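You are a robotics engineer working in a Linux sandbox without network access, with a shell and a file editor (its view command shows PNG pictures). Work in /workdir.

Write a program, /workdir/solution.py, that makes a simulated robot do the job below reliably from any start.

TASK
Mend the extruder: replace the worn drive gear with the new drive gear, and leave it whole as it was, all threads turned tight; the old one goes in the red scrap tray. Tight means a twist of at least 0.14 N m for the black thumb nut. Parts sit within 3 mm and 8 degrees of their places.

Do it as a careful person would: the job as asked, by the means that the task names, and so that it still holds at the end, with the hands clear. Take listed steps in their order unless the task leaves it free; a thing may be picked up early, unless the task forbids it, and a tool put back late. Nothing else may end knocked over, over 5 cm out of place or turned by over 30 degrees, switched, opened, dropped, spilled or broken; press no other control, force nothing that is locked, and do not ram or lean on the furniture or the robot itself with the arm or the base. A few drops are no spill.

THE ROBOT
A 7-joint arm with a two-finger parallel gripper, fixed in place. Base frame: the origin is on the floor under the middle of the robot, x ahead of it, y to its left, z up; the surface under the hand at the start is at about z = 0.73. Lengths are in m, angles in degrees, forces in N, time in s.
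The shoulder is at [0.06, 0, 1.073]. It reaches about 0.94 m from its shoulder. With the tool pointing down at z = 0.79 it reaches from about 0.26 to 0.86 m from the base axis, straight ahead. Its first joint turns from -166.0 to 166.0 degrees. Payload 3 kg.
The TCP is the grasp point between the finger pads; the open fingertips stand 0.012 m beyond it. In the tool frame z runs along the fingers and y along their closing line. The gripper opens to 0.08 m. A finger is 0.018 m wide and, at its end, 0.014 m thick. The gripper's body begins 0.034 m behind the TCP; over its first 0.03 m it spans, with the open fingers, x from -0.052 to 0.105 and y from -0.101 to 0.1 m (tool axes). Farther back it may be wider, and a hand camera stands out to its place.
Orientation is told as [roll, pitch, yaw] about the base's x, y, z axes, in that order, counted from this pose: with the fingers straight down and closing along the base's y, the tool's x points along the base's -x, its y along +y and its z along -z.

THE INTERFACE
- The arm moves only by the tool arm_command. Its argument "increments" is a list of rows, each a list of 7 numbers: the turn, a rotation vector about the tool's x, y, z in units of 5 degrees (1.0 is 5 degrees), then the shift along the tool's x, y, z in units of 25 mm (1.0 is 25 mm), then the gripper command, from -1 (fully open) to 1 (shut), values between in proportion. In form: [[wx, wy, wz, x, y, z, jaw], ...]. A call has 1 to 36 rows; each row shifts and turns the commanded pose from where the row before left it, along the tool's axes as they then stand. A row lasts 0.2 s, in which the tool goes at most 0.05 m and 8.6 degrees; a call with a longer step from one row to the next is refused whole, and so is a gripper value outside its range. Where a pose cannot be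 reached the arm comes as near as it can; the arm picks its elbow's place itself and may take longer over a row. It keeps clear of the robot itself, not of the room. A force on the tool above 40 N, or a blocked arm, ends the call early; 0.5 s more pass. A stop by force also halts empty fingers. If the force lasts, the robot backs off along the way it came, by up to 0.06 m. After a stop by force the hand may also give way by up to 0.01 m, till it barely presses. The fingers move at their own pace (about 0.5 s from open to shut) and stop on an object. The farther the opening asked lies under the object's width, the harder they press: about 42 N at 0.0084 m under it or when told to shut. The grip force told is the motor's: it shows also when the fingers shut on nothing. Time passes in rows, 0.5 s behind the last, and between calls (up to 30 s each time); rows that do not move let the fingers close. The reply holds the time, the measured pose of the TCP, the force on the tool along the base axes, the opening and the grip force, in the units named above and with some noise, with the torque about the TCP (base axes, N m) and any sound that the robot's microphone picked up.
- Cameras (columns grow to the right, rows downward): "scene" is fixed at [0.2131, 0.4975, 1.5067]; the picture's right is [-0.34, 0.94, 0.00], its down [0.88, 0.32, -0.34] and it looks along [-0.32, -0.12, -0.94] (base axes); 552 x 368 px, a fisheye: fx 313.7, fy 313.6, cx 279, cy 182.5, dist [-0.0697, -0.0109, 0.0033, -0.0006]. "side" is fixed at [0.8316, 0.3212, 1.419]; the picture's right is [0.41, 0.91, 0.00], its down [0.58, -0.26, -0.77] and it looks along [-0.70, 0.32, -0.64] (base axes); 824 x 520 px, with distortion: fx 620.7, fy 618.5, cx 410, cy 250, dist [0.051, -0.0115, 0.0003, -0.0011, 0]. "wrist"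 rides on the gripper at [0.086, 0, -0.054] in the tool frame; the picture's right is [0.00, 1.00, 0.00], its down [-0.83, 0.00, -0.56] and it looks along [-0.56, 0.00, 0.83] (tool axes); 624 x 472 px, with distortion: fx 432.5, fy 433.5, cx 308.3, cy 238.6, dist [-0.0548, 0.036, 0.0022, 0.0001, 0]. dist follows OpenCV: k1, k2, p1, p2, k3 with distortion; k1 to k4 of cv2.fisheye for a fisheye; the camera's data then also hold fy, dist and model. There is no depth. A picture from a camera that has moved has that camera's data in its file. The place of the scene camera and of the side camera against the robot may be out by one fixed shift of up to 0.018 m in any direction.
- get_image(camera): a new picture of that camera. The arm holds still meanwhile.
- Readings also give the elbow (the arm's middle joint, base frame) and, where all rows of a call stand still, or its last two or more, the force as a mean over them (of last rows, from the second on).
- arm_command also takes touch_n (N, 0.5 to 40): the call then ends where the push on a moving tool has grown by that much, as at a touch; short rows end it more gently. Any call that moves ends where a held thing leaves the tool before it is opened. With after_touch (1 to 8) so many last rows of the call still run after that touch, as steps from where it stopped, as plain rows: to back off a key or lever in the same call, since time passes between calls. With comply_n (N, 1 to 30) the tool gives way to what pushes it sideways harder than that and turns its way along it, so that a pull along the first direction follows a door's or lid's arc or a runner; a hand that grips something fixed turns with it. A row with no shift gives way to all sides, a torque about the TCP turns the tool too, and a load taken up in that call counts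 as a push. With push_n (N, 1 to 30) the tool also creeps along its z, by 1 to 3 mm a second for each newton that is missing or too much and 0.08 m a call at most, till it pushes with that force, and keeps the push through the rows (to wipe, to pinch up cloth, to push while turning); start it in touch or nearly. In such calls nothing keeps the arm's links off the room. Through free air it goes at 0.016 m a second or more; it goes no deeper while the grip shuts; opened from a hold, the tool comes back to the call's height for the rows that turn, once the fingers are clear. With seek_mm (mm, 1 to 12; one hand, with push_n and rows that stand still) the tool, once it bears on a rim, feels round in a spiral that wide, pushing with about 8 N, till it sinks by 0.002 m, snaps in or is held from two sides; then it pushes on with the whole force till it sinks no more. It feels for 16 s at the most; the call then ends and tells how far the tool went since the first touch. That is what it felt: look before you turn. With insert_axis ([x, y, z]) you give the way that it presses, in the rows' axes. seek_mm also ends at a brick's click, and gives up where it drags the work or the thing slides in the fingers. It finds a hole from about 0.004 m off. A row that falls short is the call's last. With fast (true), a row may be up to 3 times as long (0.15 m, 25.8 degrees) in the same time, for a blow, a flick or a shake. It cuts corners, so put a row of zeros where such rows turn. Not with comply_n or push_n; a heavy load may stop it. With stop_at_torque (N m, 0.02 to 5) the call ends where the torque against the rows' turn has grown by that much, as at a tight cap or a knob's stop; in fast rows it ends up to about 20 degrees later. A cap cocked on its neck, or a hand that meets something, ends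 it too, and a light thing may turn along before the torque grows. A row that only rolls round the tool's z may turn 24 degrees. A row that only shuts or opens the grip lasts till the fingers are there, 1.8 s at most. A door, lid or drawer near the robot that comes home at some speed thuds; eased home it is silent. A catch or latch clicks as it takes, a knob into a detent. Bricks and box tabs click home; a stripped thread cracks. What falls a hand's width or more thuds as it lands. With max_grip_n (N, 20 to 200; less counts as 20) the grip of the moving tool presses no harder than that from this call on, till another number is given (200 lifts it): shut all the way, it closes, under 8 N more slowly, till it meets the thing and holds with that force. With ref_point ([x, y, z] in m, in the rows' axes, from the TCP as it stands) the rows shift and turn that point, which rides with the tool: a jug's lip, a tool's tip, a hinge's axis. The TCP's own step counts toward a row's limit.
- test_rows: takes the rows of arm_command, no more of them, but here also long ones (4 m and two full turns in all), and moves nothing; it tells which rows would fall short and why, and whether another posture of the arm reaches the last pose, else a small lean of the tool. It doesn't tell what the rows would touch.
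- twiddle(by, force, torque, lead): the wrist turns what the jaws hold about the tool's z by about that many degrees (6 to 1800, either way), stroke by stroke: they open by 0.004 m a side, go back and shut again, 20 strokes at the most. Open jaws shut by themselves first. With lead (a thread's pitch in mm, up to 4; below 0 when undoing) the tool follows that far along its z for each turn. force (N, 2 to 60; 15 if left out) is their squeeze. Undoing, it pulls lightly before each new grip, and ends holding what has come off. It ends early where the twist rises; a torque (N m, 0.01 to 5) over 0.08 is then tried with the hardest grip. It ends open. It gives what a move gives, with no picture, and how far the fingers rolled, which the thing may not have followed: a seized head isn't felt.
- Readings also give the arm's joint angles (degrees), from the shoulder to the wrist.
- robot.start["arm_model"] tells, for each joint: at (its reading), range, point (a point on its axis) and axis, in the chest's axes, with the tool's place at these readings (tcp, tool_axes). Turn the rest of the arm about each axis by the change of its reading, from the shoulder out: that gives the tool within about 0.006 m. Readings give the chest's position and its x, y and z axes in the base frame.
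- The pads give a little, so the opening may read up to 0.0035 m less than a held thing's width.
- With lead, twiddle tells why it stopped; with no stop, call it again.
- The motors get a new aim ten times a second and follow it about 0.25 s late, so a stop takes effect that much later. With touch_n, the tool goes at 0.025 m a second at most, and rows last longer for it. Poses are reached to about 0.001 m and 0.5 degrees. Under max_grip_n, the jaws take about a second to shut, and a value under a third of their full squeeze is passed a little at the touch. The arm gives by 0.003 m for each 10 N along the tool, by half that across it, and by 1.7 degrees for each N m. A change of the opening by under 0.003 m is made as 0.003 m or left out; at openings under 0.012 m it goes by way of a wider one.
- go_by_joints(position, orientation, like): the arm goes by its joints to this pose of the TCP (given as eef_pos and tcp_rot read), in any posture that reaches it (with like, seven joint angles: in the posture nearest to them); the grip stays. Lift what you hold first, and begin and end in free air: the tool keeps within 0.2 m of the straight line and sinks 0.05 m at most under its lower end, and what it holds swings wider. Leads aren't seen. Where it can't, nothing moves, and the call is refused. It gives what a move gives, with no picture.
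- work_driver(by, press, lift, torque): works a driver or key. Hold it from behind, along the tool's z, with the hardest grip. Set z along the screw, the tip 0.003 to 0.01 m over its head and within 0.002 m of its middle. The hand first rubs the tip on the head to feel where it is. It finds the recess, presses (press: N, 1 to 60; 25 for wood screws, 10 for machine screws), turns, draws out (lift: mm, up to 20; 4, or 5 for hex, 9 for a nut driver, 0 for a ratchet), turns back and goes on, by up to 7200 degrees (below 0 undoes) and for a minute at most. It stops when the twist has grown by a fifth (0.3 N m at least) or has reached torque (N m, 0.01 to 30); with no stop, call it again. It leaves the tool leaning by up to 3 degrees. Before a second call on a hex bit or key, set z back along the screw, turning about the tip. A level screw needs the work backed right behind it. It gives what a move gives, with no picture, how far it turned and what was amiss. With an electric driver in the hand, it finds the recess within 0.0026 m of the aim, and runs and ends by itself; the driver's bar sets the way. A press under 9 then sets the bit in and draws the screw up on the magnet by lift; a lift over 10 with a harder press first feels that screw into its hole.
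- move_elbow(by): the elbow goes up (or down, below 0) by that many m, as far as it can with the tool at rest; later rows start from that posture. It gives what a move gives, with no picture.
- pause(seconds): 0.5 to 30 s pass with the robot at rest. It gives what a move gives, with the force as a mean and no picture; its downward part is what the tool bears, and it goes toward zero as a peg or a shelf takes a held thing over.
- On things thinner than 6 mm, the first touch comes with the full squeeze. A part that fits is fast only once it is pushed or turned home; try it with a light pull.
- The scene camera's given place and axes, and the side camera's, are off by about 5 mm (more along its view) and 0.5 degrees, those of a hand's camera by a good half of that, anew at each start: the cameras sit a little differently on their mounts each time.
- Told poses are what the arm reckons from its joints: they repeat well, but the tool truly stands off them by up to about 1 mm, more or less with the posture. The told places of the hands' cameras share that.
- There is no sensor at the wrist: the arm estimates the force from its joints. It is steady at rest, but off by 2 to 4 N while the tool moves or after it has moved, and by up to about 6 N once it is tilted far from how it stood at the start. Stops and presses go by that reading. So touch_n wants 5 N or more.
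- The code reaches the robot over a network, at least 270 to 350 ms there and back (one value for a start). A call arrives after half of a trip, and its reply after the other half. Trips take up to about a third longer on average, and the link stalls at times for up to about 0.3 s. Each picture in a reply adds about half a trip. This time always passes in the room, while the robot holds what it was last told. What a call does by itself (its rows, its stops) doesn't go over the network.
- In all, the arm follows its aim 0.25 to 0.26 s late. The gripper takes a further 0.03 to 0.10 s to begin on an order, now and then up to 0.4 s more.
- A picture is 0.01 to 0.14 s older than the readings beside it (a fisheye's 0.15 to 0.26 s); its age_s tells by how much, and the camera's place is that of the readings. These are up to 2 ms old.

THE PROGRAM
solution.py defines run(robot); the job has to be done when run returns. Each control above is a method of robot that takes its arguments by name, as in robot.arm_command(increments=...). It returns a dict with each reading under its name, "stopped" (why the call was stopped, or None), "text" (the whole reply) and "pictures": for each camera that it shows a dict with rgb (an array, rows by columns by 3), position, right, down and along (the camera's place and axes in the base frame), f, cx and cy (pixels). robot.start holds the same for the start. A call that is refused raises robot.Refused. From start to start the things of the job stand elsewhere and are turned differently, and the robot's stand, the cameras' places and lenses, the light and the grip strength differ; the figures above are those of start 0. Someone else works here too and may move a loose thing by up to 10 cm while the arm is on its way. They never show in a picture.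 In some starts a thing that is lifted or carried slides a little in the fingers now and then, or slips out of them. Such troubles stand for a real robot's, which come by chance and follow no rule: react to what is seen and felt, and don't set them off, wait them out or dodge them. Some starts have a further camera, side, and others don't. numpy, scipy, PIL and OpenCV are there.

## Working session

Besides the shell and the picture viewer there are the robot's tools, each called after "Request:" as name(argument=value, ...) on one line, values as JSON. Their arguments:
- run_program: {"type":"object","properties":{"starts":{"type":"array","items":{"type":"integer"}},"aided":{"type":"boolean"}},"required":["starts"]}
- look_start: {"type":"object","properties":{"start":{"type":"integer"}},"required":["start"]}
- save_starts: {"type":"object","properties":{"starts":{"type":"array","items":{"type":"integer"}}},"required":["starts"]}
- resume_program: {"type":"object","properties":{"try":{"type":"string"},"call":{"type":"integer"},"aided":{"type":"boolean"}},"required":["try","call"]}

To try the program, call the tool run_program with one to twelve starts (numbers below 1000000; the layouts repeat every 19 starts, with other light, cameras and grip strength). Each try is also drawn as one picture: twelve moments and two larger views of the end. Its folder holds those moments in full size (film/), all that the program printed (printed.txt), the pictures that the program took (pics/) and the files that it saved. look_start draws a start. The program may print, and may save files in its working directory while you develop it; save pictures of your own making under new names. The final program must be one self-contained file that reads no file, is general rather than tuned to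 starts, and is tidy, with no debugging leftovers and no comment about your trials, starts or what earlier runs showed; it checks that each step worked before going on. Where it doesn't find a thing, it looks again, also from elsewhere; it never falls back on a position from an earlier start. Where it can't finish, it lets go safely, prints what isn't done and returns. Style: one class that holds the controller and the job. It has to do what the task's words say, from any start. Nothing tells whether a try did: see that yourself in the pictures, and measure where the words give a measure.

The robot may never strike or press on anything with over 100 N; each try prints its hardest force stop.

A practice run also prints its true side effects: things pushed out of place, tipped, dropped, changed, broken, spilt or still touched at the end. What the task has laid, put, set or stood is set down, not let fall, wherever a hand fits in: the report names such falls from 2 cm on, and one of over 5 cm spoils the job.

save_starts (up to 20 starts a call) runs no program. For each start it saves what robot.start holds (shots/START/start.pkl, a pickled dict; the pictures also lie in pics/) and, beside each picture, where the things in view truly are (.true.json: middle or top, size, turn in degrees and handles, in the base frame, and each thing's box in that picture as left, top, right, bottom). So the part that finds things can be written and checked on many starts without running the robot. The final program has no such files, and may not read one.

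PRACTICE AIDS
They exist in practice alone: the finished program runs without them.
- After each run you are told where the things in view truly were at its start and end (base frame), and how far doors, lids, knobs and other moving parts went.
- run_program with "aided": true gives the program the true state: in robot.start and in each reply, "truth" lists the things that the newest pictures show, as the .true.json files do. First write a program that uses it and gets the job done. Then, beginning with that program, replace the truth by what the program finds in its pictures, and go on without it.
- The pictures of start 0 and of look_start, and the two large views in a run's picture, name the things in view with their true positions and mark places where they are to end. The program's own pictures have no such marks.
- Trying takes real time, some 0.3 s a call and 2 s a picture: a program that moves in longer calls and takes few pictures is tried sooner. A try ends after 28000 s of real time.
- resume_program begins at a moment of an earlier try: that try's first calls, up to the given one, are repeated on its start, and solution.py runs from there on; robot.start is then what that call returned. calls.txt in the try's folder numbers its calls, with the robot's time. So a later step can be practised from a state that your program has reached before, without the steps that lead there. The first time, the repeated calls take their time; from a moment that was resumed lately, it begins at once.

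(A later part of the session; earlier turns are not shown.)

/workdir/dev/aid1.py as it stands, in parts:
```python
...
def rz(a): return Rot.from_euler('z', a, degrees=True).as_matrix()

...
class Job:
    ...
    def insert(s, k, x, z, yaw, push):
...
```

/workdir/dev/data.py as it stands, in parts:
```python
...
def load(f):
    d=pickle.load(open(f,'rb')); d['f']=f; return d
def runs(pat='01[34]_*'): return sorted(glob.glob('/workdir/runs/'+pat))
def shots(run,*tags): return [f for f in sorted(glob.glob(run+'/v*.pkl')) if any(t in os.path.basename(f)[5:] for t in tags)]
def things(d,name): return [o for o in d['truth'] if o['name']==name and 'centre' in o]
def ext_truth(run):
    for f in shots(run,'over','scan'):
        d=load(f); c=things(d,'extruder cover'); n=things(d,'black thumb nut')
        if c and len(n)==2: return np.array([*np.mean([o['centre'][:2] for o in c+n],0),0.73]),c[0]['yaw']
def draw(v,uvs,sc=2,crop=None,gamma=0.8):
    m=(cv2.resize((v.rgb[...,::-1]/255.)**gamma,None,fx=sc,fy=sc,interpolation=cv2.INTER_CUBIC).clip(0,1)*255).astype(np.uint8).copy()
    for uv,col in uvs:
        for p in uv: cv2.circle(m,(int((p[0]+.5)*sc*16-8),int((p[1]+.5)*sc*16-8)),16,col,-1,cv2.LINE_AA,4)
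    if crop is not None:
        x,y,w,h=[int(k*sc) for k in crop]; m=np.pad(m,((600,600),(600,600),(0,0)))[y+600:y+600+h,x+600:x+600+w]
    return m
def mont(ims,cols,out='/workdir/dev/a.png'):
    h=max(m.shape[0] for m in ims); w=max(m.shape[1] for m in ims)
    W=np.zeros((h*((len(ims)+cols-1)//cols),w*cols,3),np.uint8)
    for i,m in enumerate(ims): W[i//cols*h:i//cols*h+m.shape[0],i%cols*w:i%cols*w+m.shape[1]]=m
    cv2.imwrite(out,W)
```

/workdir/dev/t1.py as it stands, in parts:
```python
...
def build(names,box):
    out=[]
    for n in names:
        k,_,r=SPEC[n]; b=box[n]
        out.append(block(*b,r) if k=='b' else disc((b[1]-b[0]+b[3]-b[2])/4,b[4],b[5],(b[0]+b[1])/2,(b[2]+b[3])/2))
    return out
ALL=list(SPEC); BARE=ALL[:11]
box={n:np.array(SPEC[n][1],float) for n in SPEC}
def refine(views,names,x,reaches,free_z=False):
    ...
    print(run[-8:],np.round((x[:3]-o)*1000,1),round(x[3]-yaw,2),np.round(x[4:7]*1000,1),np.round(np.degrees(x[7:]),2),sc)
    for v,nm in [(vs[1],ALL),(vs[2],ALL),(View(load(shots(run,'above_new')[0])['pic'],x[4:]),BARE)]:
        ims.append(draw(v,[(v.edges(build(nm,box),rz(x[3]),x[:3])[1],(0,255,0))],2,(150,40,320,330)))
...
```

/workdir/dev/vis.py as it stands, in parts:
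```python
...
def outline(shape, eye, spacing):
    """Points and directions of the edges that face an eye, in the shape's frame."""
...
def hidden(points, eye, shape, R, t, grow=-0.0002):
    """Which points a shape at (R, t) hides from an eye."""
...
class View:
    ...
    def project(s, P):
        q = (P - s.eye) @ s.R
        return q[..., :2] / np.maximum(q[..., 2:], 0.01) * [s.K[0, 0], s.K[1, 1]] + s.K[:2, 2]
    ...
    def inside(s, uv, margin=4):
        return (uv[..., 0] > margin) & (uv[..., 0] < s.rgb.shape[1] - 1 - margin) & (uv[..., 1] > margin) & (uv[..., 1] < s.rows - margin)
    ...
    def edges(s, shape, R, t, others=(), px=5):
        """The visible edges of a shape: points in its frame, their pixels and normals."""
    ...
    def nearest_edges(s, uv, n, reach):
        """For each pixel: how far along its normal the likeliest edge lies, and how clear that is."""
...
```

View /workdir/dev/a.png

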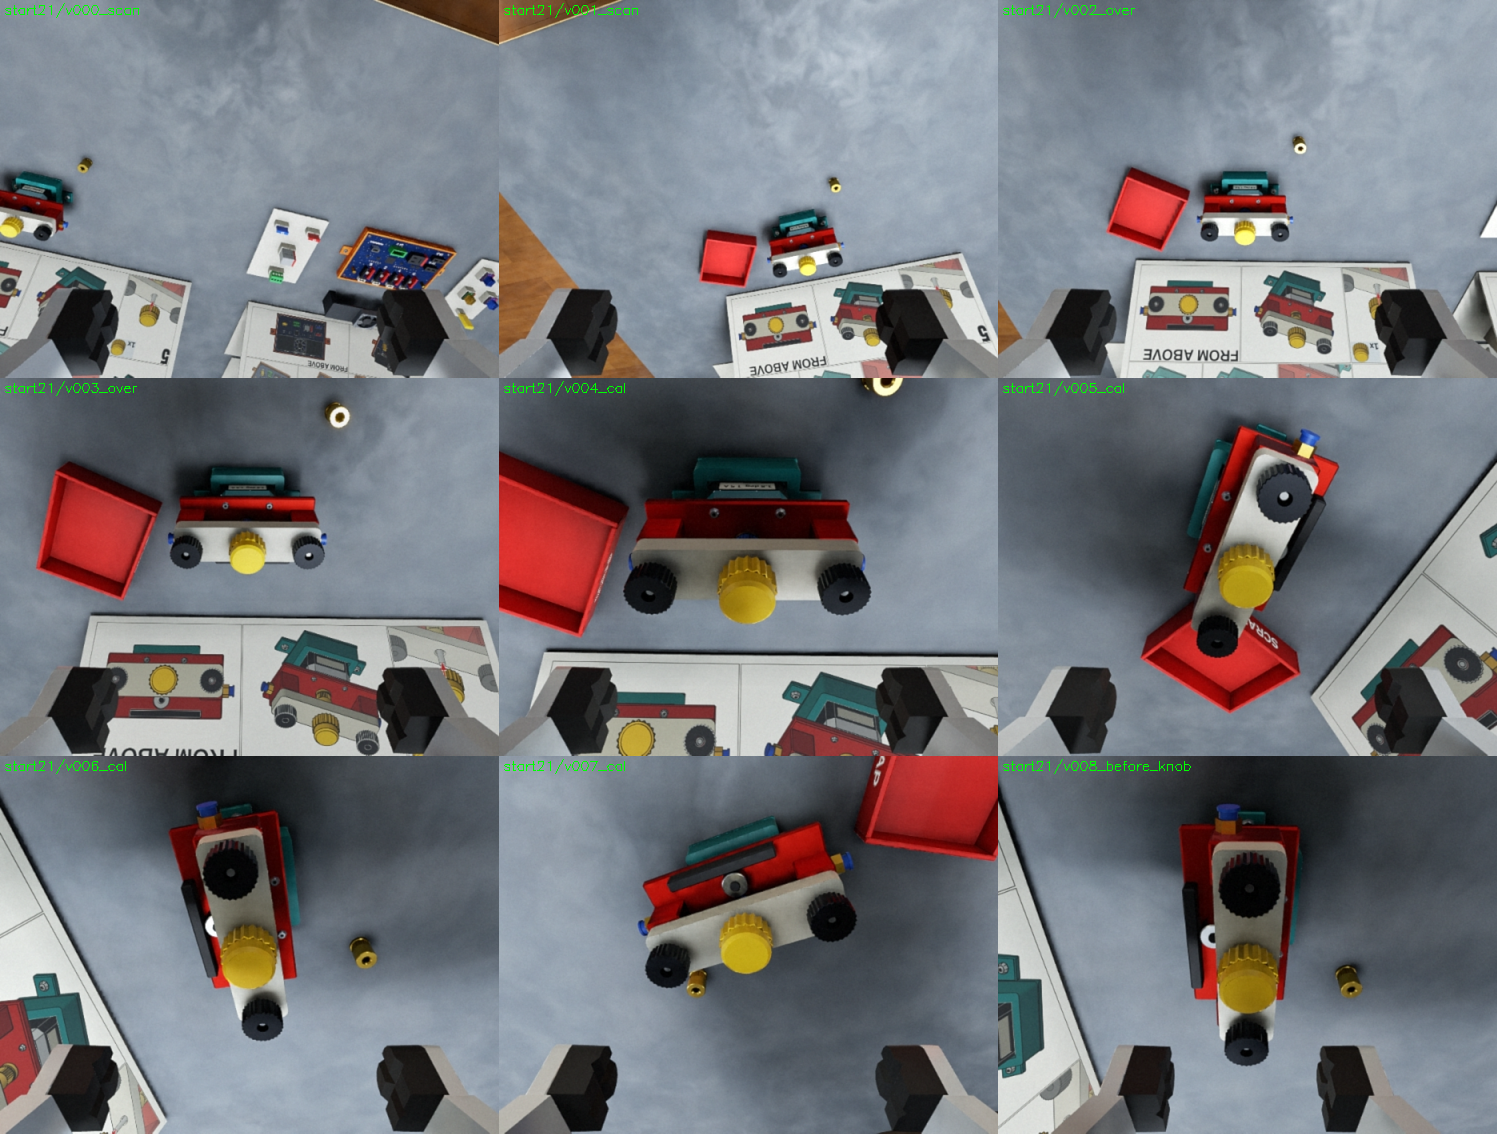

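```bash
cd /workdir/dev && python t1.py 2>&1 | tail -8; python - <<'E'
import sys; sys.path.insert(0,'/workdir/dev')
from t1 import *
run=runs()[2]; o,yaw=ext_truth(run); print(run,o,yaw)
for f in shots(run,'cal','over'):
    d=load(f); v=View(d['pic']); sh=build(ALL,box)
    P,D,own=outline(sh,(v.eye-o)@rz(yaw),0.002); W=P@rz(yaw).T+o
    print(f[-14:],len(P),v.inside(v.project(W)).sum(),hidden(W,v.eye,sh,rz(yaw),o).sum(), v.eye)
print({k:(v if k!='rgb' else v.shape) for k,v in d['pic'].items()})
E
```

```text
    g = s.edge(uv[:, None] + n[:, None] * steps[:, None], n[:, None])
  File "/workdir/dev/vis.py", line 90, in edge
    J = s.read(s.tensor, uv)
  File "/workdir/dev/vis.py", line 87, in read
    return cv2.remap(image, flat, None, cv2.INTER_LINEAR, borderMode=cv2.BORDER_REPLICATE).reshape(*uv.shape[:-1], *image.shape[2:])
           ~~~~~~~~~^^^^^^^^^^^^^^^^^^^^^^^^^^^^^^^^^^^^^^^^^^^^^^^^^^^^^^^^^^^^^^^^^^^^^^
cv2.error: OpenCV(4.12.0) /io/opencv/modules/imgproc/src/imgwarp.cpp:1703: error: (-215:Assertion failed) !_map1.empty() in function 'remap'

/workdir/runs/014_start21 [0.05066667 0.728      0.73      ] 10.0
/v002_over.pkl 1467 1467 700 [0.096  0.475  1.1035]
/v003_over.pkl 1463 1463 729 [0.0713 0.6119 1.0024]
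1/v004_cal.pkl 1458 1458 735 [0.066  0.6425 0.9242]
1/v005_cal.pkl 1582 1567 733 [-0.0234  0.6835  0.9332]
1/v006_cal.pkl 1462 1440 698 [0.1375 0.7281 0.9328]
1/v007_cal.pkl 1538 1538 739 [0.0646 0.8134 0.9425]
fore_cover.pkl 1340 1237 612 [0.136  0.7436 0.9194]
held_cover.pkl 1342 964 653 [0.1364 0.743  0.8877]
arry_cover.pkl 1581 0 765 [-0.0078  0.6372  0.9088]
left_cover.pkl 1581 0 774 [-0.0076  0.6367  0.9086]
find_cover.pkl 1581 0 766 [-0.0086  0.6377  0.9086]
near_cover.pkl 1583 0 715 [-0.009   0.6383  0.847 ]
bove_cover.pkl 1340 1173 620 [0.1365 0.7428 0.9083]
fter_cover.pkl 1342 1216 609 [0.1359 0.7412 0.9153]
{'position': array([0.1359, 0.7412, 0.9153]), 'right': array([ 1.534e-01, -9.882e-01,  4.000e-04]), 'down': array([-0.8178, -0.1268,  0.5614]), 'along': array([-0.5548, -0.0865, -0.8275]), 'f': 432.5, 'cx': 308.3, 'cy': 238.6, 'fy': 433.5, 'dist': array([-0.0548,  0.036 ,  0.0022,  0.0001,  0.    ]), 'model': 'radial', 'age_s': 0.05, 'rgb': (472, 624, 3)}
```

```bash
cd /workdir/dev && sed -i 's/any(t in os.path.basename(f)\[5:\] for t in tags)/any(os.path.basename(f)[5:].startswith(t) for t in tags)/' data.py && time python t1.py 2>&1 | tail -8
```

```text
_start21 [-0.1 -0.8  0. ] -0.57 [-0.2  0.9  0.8] [-0.41  0.25  0.17] 0.6219098331992172
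_start22 [-0.3  0.2 -0. ] 0.06 [-1.2  0.1 -2.9] [-0.15  0.02  0.05] 0.6402121276689919
real	0m1.864s
user	0m1.560s
sys	0m0.228s
```

View /workdir/dev/a.png

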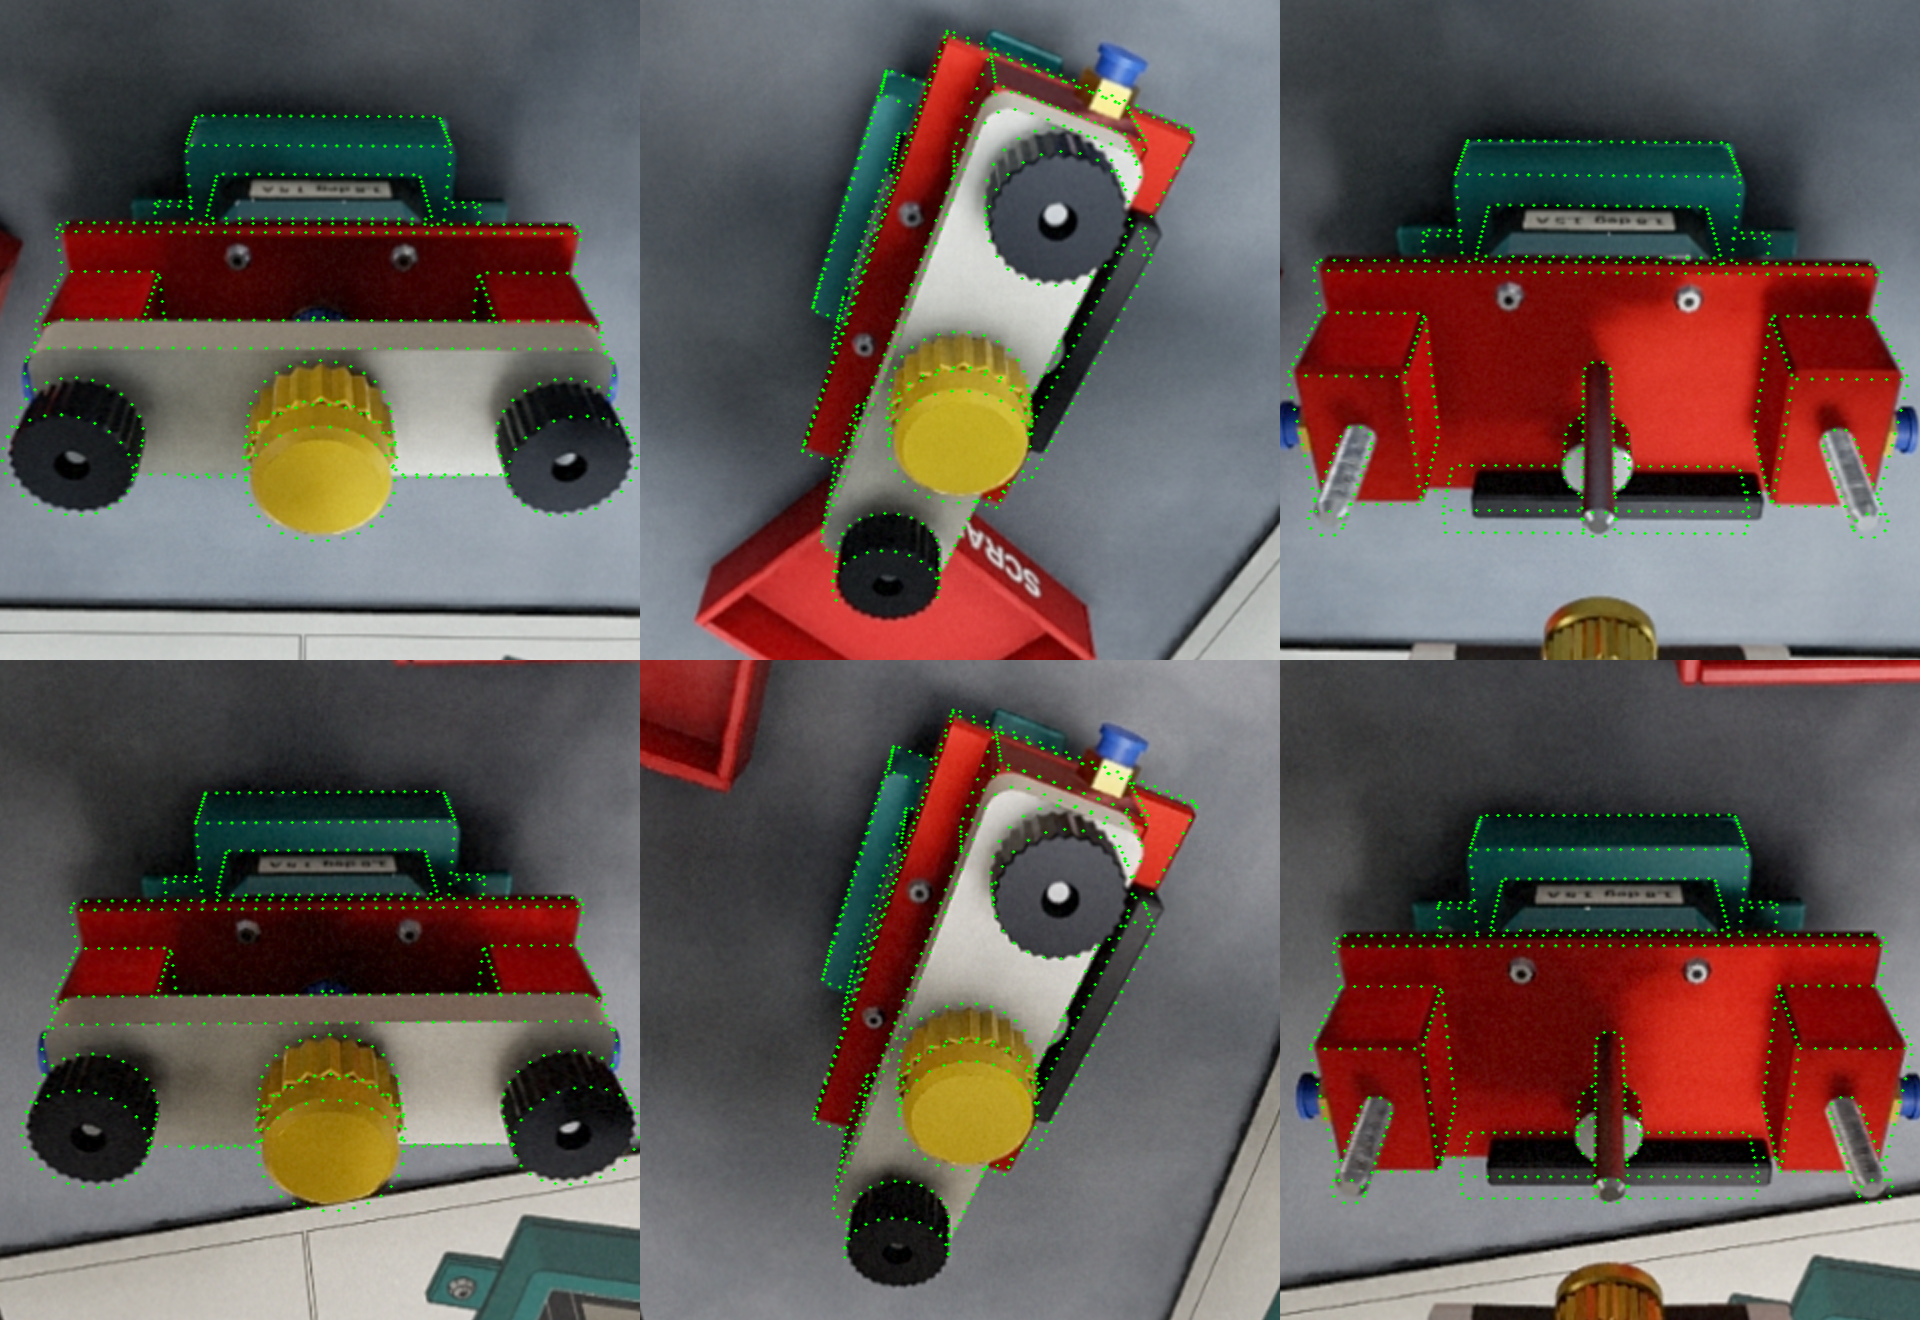

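```bash
cd /workdir/dev && cat > t2.py <<'E'
from t1 import *
import t1
box['lug'][:]=[-42.5,42.5,-7,7,0,3]; box['lever'][:]=[-24,28,21.5,25,47,58]; box['studL'][:4]=[-41.3,-36.7,-2.3,2.3]; box['studR'][:4]=[36.7,41.3,-2.3,2.3]
b0={n:b.copy() for n,b in box.items()}
R_=[r for r in runs() if shots(r,'cal')]
S=[]
for run in R_:
    o,yaw=ext_truth(run); fs=shots(run,'cal','over')[1:]+shots(run,'before_knob'); nm=[ALL]*len(fs)
    for t,n in (('before_cover',BARE+['cover']),('above_new',BARE),('above_nut0',BARE+['cover'])):
        f=shots(run,t)[:1]; fs+=f; nm+=[n]*len(f)
    S.append([[View(load(f)['pic']) for f in fs],nm,np.r_[o,yaw,np.zeros(6)],o,yaw])
for it in range(6):
    A=[];B=[];W=[]
    for s in S:
        vs,nms,x=s[:3]; x,sc=refine(vs,nms,x,(8,6,4,3,2) if it==0 else (3,2)); s[2]=x
        if it==5: print(np.round((x[:3]-s[3])*1000,1),round(x[3]-s[4],2),np.round(x[4:7]*1000,1),np.round(np.degrees(x[7:]),2),round(sc,2))
        for v,nm in zip(vs,nms):
            P,uv,n,own=v.edges(build(nm,box),rz(x[3]),x[:3]); off,w=v.nearest_edges(uv,n,5 if it<2 else 3)
            J=np.zeros((len(P),len(ALL)*6))
            for ax in range(3):
                e=np.zeros(3); e[ax]=1e-3; g=((v.project((P+e)@rz(x[3]).T+x[:3])-uv)*n).sum(1)
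                for k,name in enumerate(nm):
                    m=own==k; lo,hi=box[name][2*ax:2*ax+2]; f=(P[m,ax]*1000-lo)/(hi-lo); j=ALL.index(name)*6+2*ax
                    J[m,j]=g[m]*(1-f); J[m,j+1]=g[m]*f
            A.append(J);B.append(off);W.append(w)
    A,B,W=np.vstack(A),np.hstack(B),np.hstack(W); cur=np.hstack([box[n]-b0[n] for n in ALL]); d=np.zeros(len(cur))
    lam=np.hstack([[3,3,3,3,1e3 if b0[n][4] in (0,47,67) else 3,3] if n!='cover' else [1e5]*6 for n in ALL])
    for k in range(5):
        r=B-A@d; w=W/(1+(r/1.2)**2)**2*0.1
        d=np.linalg.solve(A.T@(A*w[:,None])+np.diag(lam),A.T@(B*w)-lam*cur)
    for i,n in enumerate(ALL): box[n]+=d[6*i:6*i+6]
for n in ALL: print(n,np.round(box[n],1))
pickle.dump(box,open('box.pkl','wb'))
ims=[]
for s in S[2:4]:
    x=s[2]
    for i in (3,4,7): ims.append(draw(s[0][i],[(s[0][i].edges(build(s[1][i],box),rz(x[3]),x[:3])[1],(0,255,0))],2,(150,40,320,300)))
mont(ims,3)
E
time python t2.py
```

```text
[-0.2  0.2  0. ] -0.05 [ 0.6 -2.   2.8] [0.16 0.16 0.01] 0.75
[ 0.5  0.5 -0. ] -0.57 [-0.2 -0.2 -1.4] [-0.14  0.33  0.25] 0.7
[-0.2 -0.9 -0. ] -0.5 [ 0.1  1.6 -0.3] [-0.24  0.11  0.02] 0.66
[-0.3  0.2 -0. ] 0.0 [-0.4  0.5 -3.7] [-0.05 -0.28 -0.01] 0.75
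[-0.3 -0.   0. ] -0.74 [ 1.4 -0.6  0.7] [-0.07 -0.01  0.12] 0.69
[ 0.2 -0.3 -0. ] 0.38 [-0.3  1.1 -3.9] [-0.22 -0.16 -0.08] 0.75
[-2.2 -1.5 -0. ] -6.46 [ 0.   0.1 -0.2] [-0.02 -0.01 -0.01] 0.45
[ 1.  -0.5 -0. ] 0.08 [ 0.8 -0.   0.5] [-0.03  0.03  0.08] 0.29
[-0.6  0.6 -0. ] 0.28 [ 1.   1.2 -4.7] [ 0.17 -0.08  0.  ] 0.28
[ 0.1 -0.1  0. ] -0.02 [ 2.2 -1.1  1.7] [-0.01 -0.01  0.17] 0.69
[-0.2 -0.4 -0. ] 0.04 [-0.7  2.1  0.1] [ 0.28 -0.01  0.3 ] 0.71
[-0.6  0.8  0. ] 0.0 [ 0.6 -1.6  2.2] [ 0.07  0.06 -0.06] 0.39
[-1.6  0.8 -0. ] 0.01 [ 0.8  1.5 -1.3] [-0.03  0.15  0.13] 0.35
[ 0.5 -0.6  0. ] -0.41 [1.9 1.7 4.2] [ 0.18 -0.01 -0.03] 0.67
base [-27.4  27.6 -27.7  27.5   0.   19.9]
lug [-43.1  43.4  -7.6   6.9   0.    1.8]
motor [-20.5  20.6 -20.7  21.1  19.5  42.9]
plate [-47.   48.7 -20.4  28.2  42.4  48.3]
blockL [-47.3 -29.7 -11.8  13.8  47.   66.9]
blockR [ 29.8  47.5 -11.8  13.8  47.   66.9]
lever [-24.   28.3  20.8  24.3  47.   59.2]
idler [-6.6  6.4  9.1 22.2 47.  55.9]
studL [-41.7 -36.2  -2.3   2.3  67.   87.3]
studR [36.  41.5 -2.3  2.3 67.  86.1]
shaft [-2.1  2.2 -2.5  2.5 47.  86.9]
cover [-48.  48. -13.  13.  67.  76.]
nutL [-48.4 -29.   -9.5   9.5  80.4  89.8]
nutR [29.2 48.5 -9.5  9.6 80.5 89.4]
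knob [-11.7  11.8 -11.7  11.9  79.3  88.6]
cap [-10.4  10.6 -10.8  11.1  88.4  93.5]
real	0m27.897s
user	0m25.076s
sys	0m1.865s
```

View /workdir/dev/a.png

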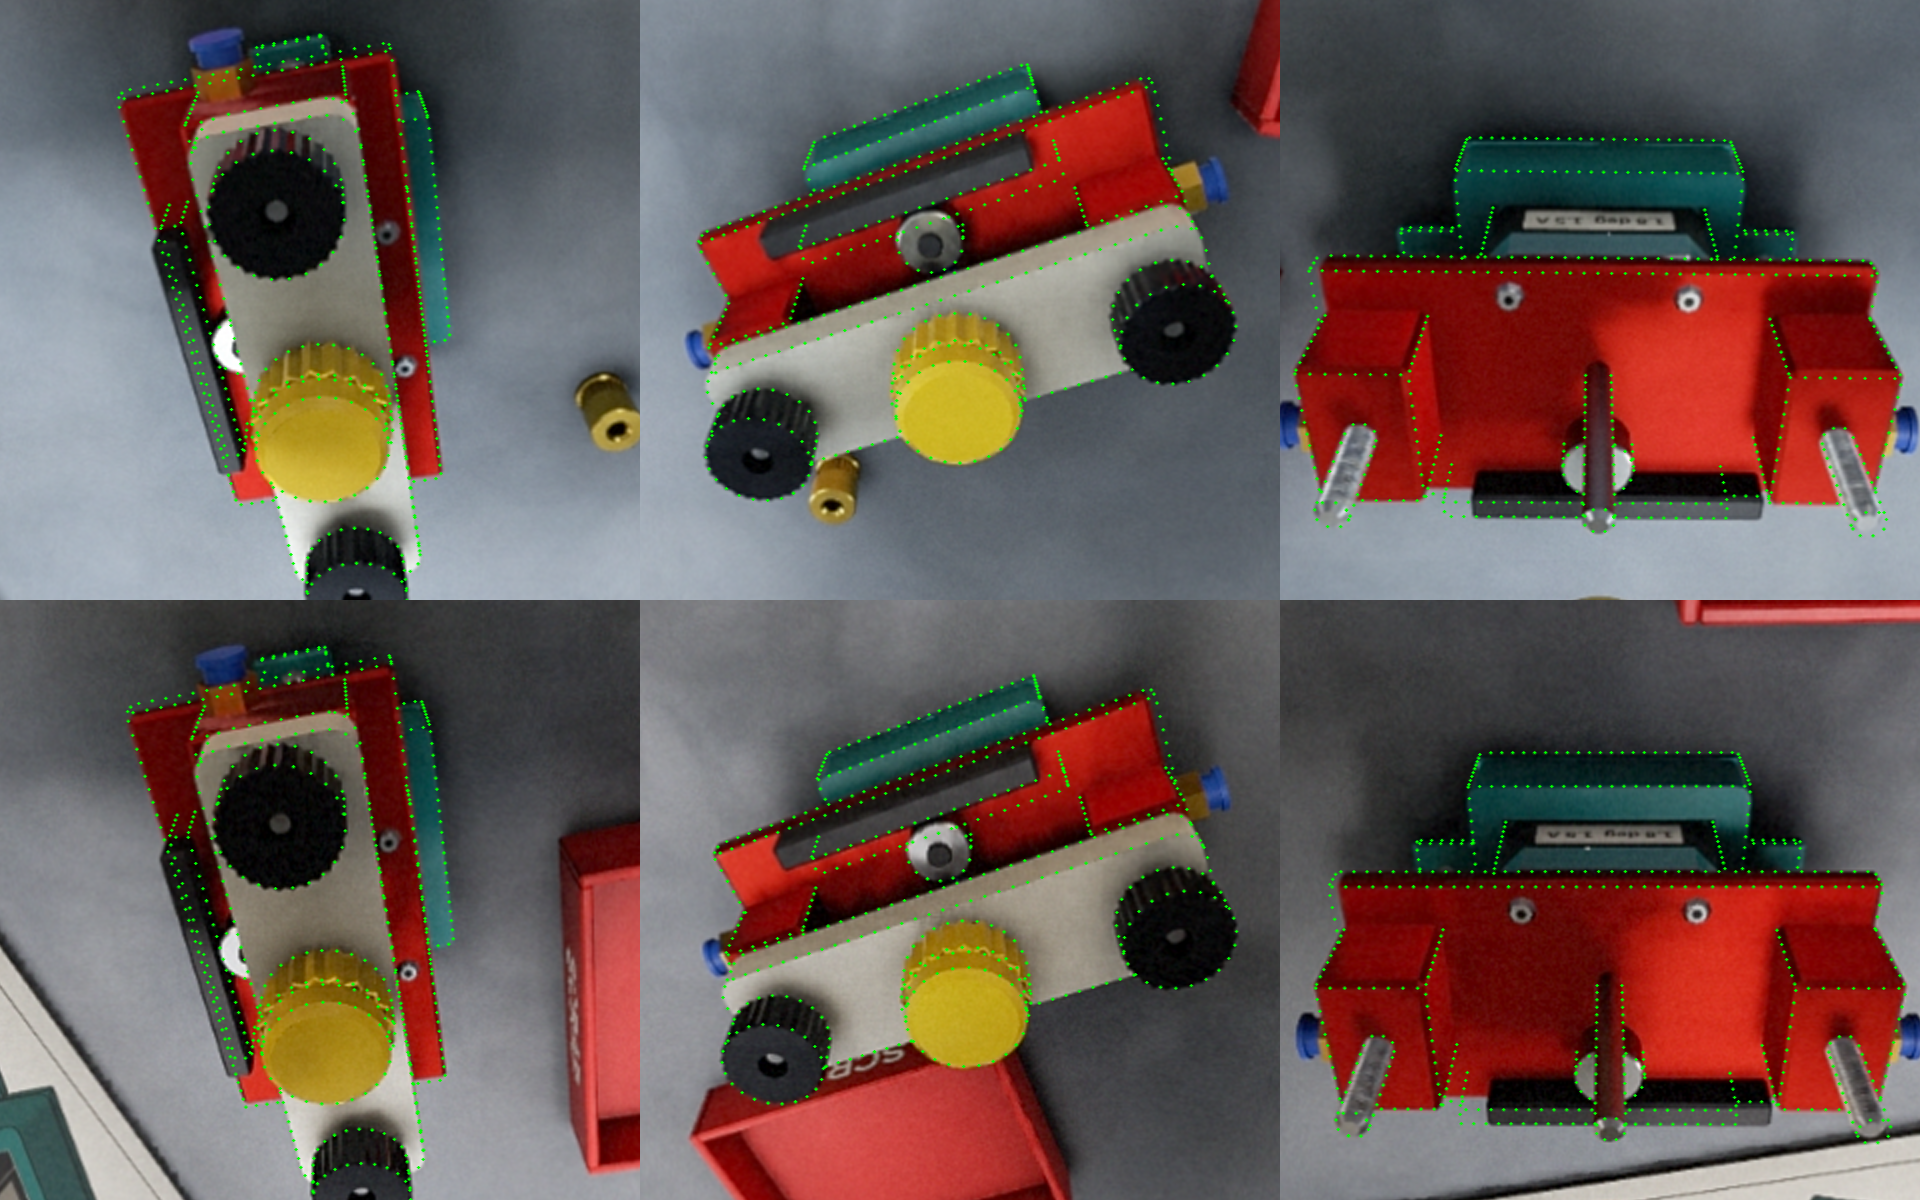

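```bash
cd /workdir/dev && python - <<'E'
from t1 import *
R_=[r for r in runs() if shots(r,'cal')]
print([r[-8:] for r in R_])
ims=[]
for i in (6,7,8,11,12):
    run=R_[i]; o,yaw=ext_truth(run)
    for f in shots(run,'cal')[:2]:
        v=View(load(f)['pic']); ims.append(draw(v,[(v.edges(build(ALL,box),rz(yaw),o)[1],(0,255,0))],1,(110,0,400,350)))
mont(ims,4)
E
```

```text
['3_start1', '3_start4', '_start21', '_start22', '_start24', '_start25', '_start26', '_start27', '_start28', '_start29', '_start30', '_start31', '_start35', '_start37']
```

View /workdir/dev/a.png

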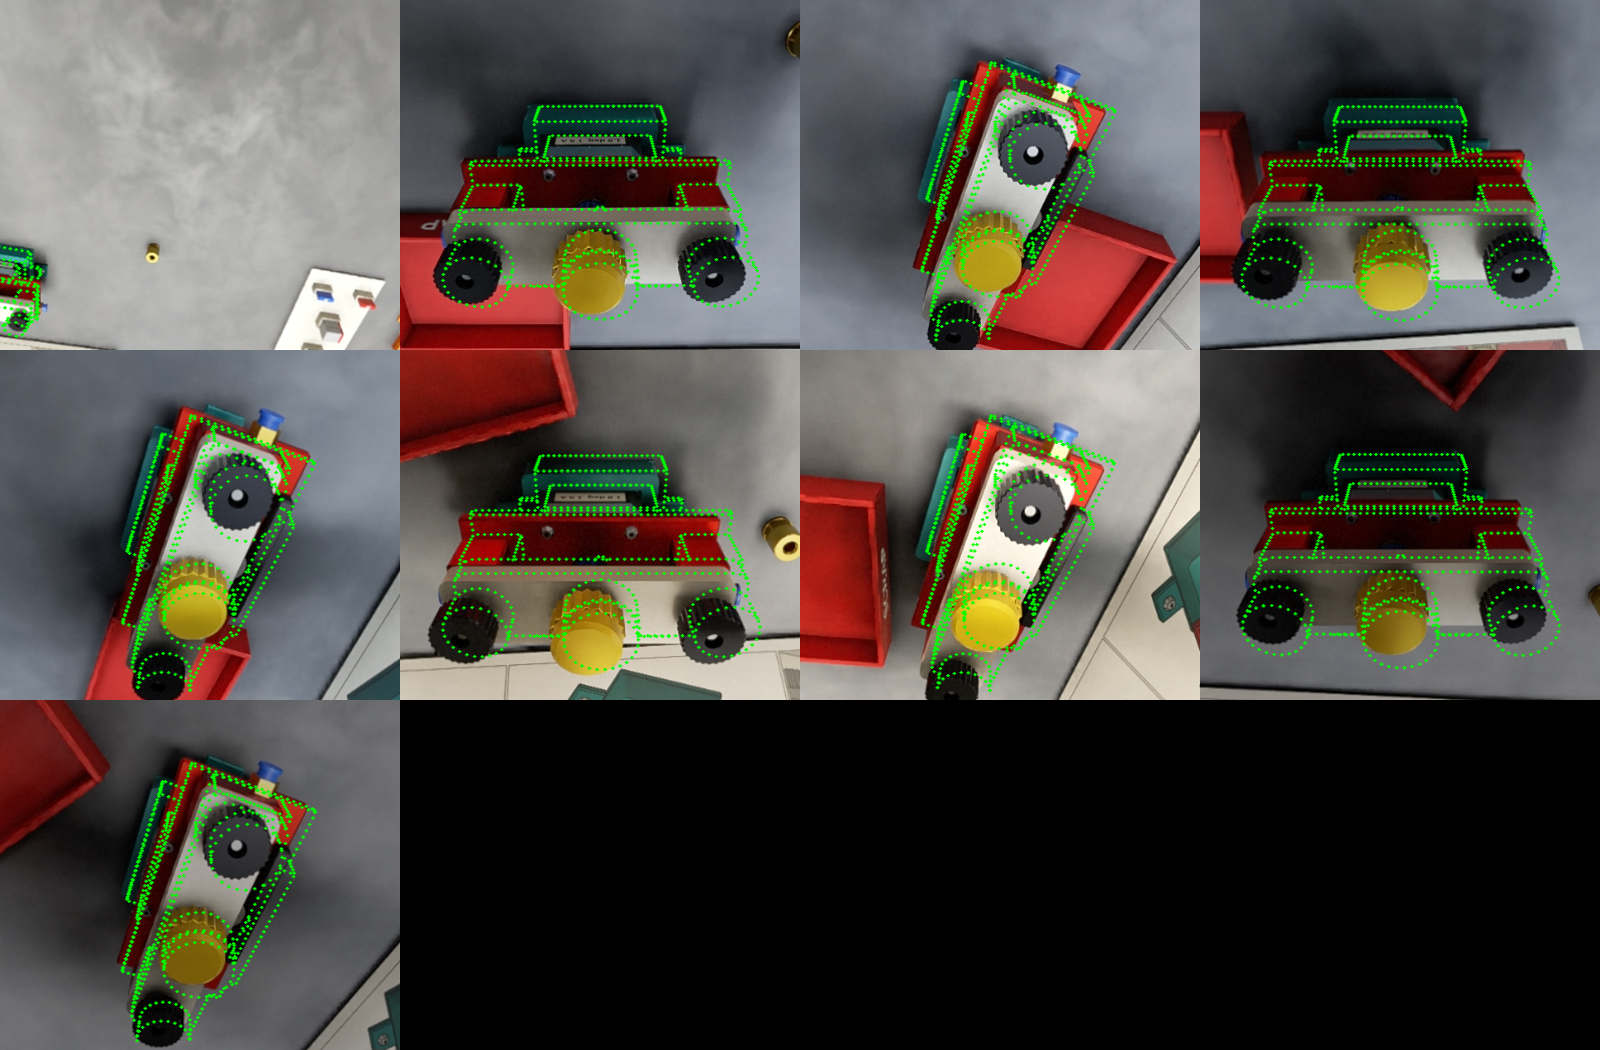

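```bash
cd /workdir/dev && cat > t3.py <<'E'
from data import *
NAME = dict(knob='feed knob', nut='black thumb nut', cover='extruder cover', worn='worn drive gear', new='new drive gear', tray='red scrap tray')
ims=[]
for run in [r for r in runs() if r[-2:] in ('21','24','31','35')]:
    for tag,k in (('near_new','new'),('find_new','new'),('before_worn','worn'),('left_worn','worn'),('near_knob','knob'),('near_nut0','nut'),('find_nut0','nut')):
        f=shots(run,tag)
        if not f: ims.append(np.zeros((9,9,3),np.uint8)); continue
        d=load(f[0]); v=View(d['pic']); o=min(things(d,NAME[k]),key=lambda o:np.linalg.norm(np.array(o['centre'])-d['p']))
        c=np.array(o['centre']); uv=v.project(c); s=433*0.022/np.linalg.norm(c-v.eye)
        m=cv2.getRectSubPix(v.rgb,(int(2*s),int(2*s)),tuple(uv)); ims.append(((cv2.resize(m,(240,240),interpolation=cv2.INTER_CUBIC)[...,::-1]/255.)**0.75*255).astype(np.uint8))
mont(ims,7)
E
python t3.py
```

```text
(no output)
```

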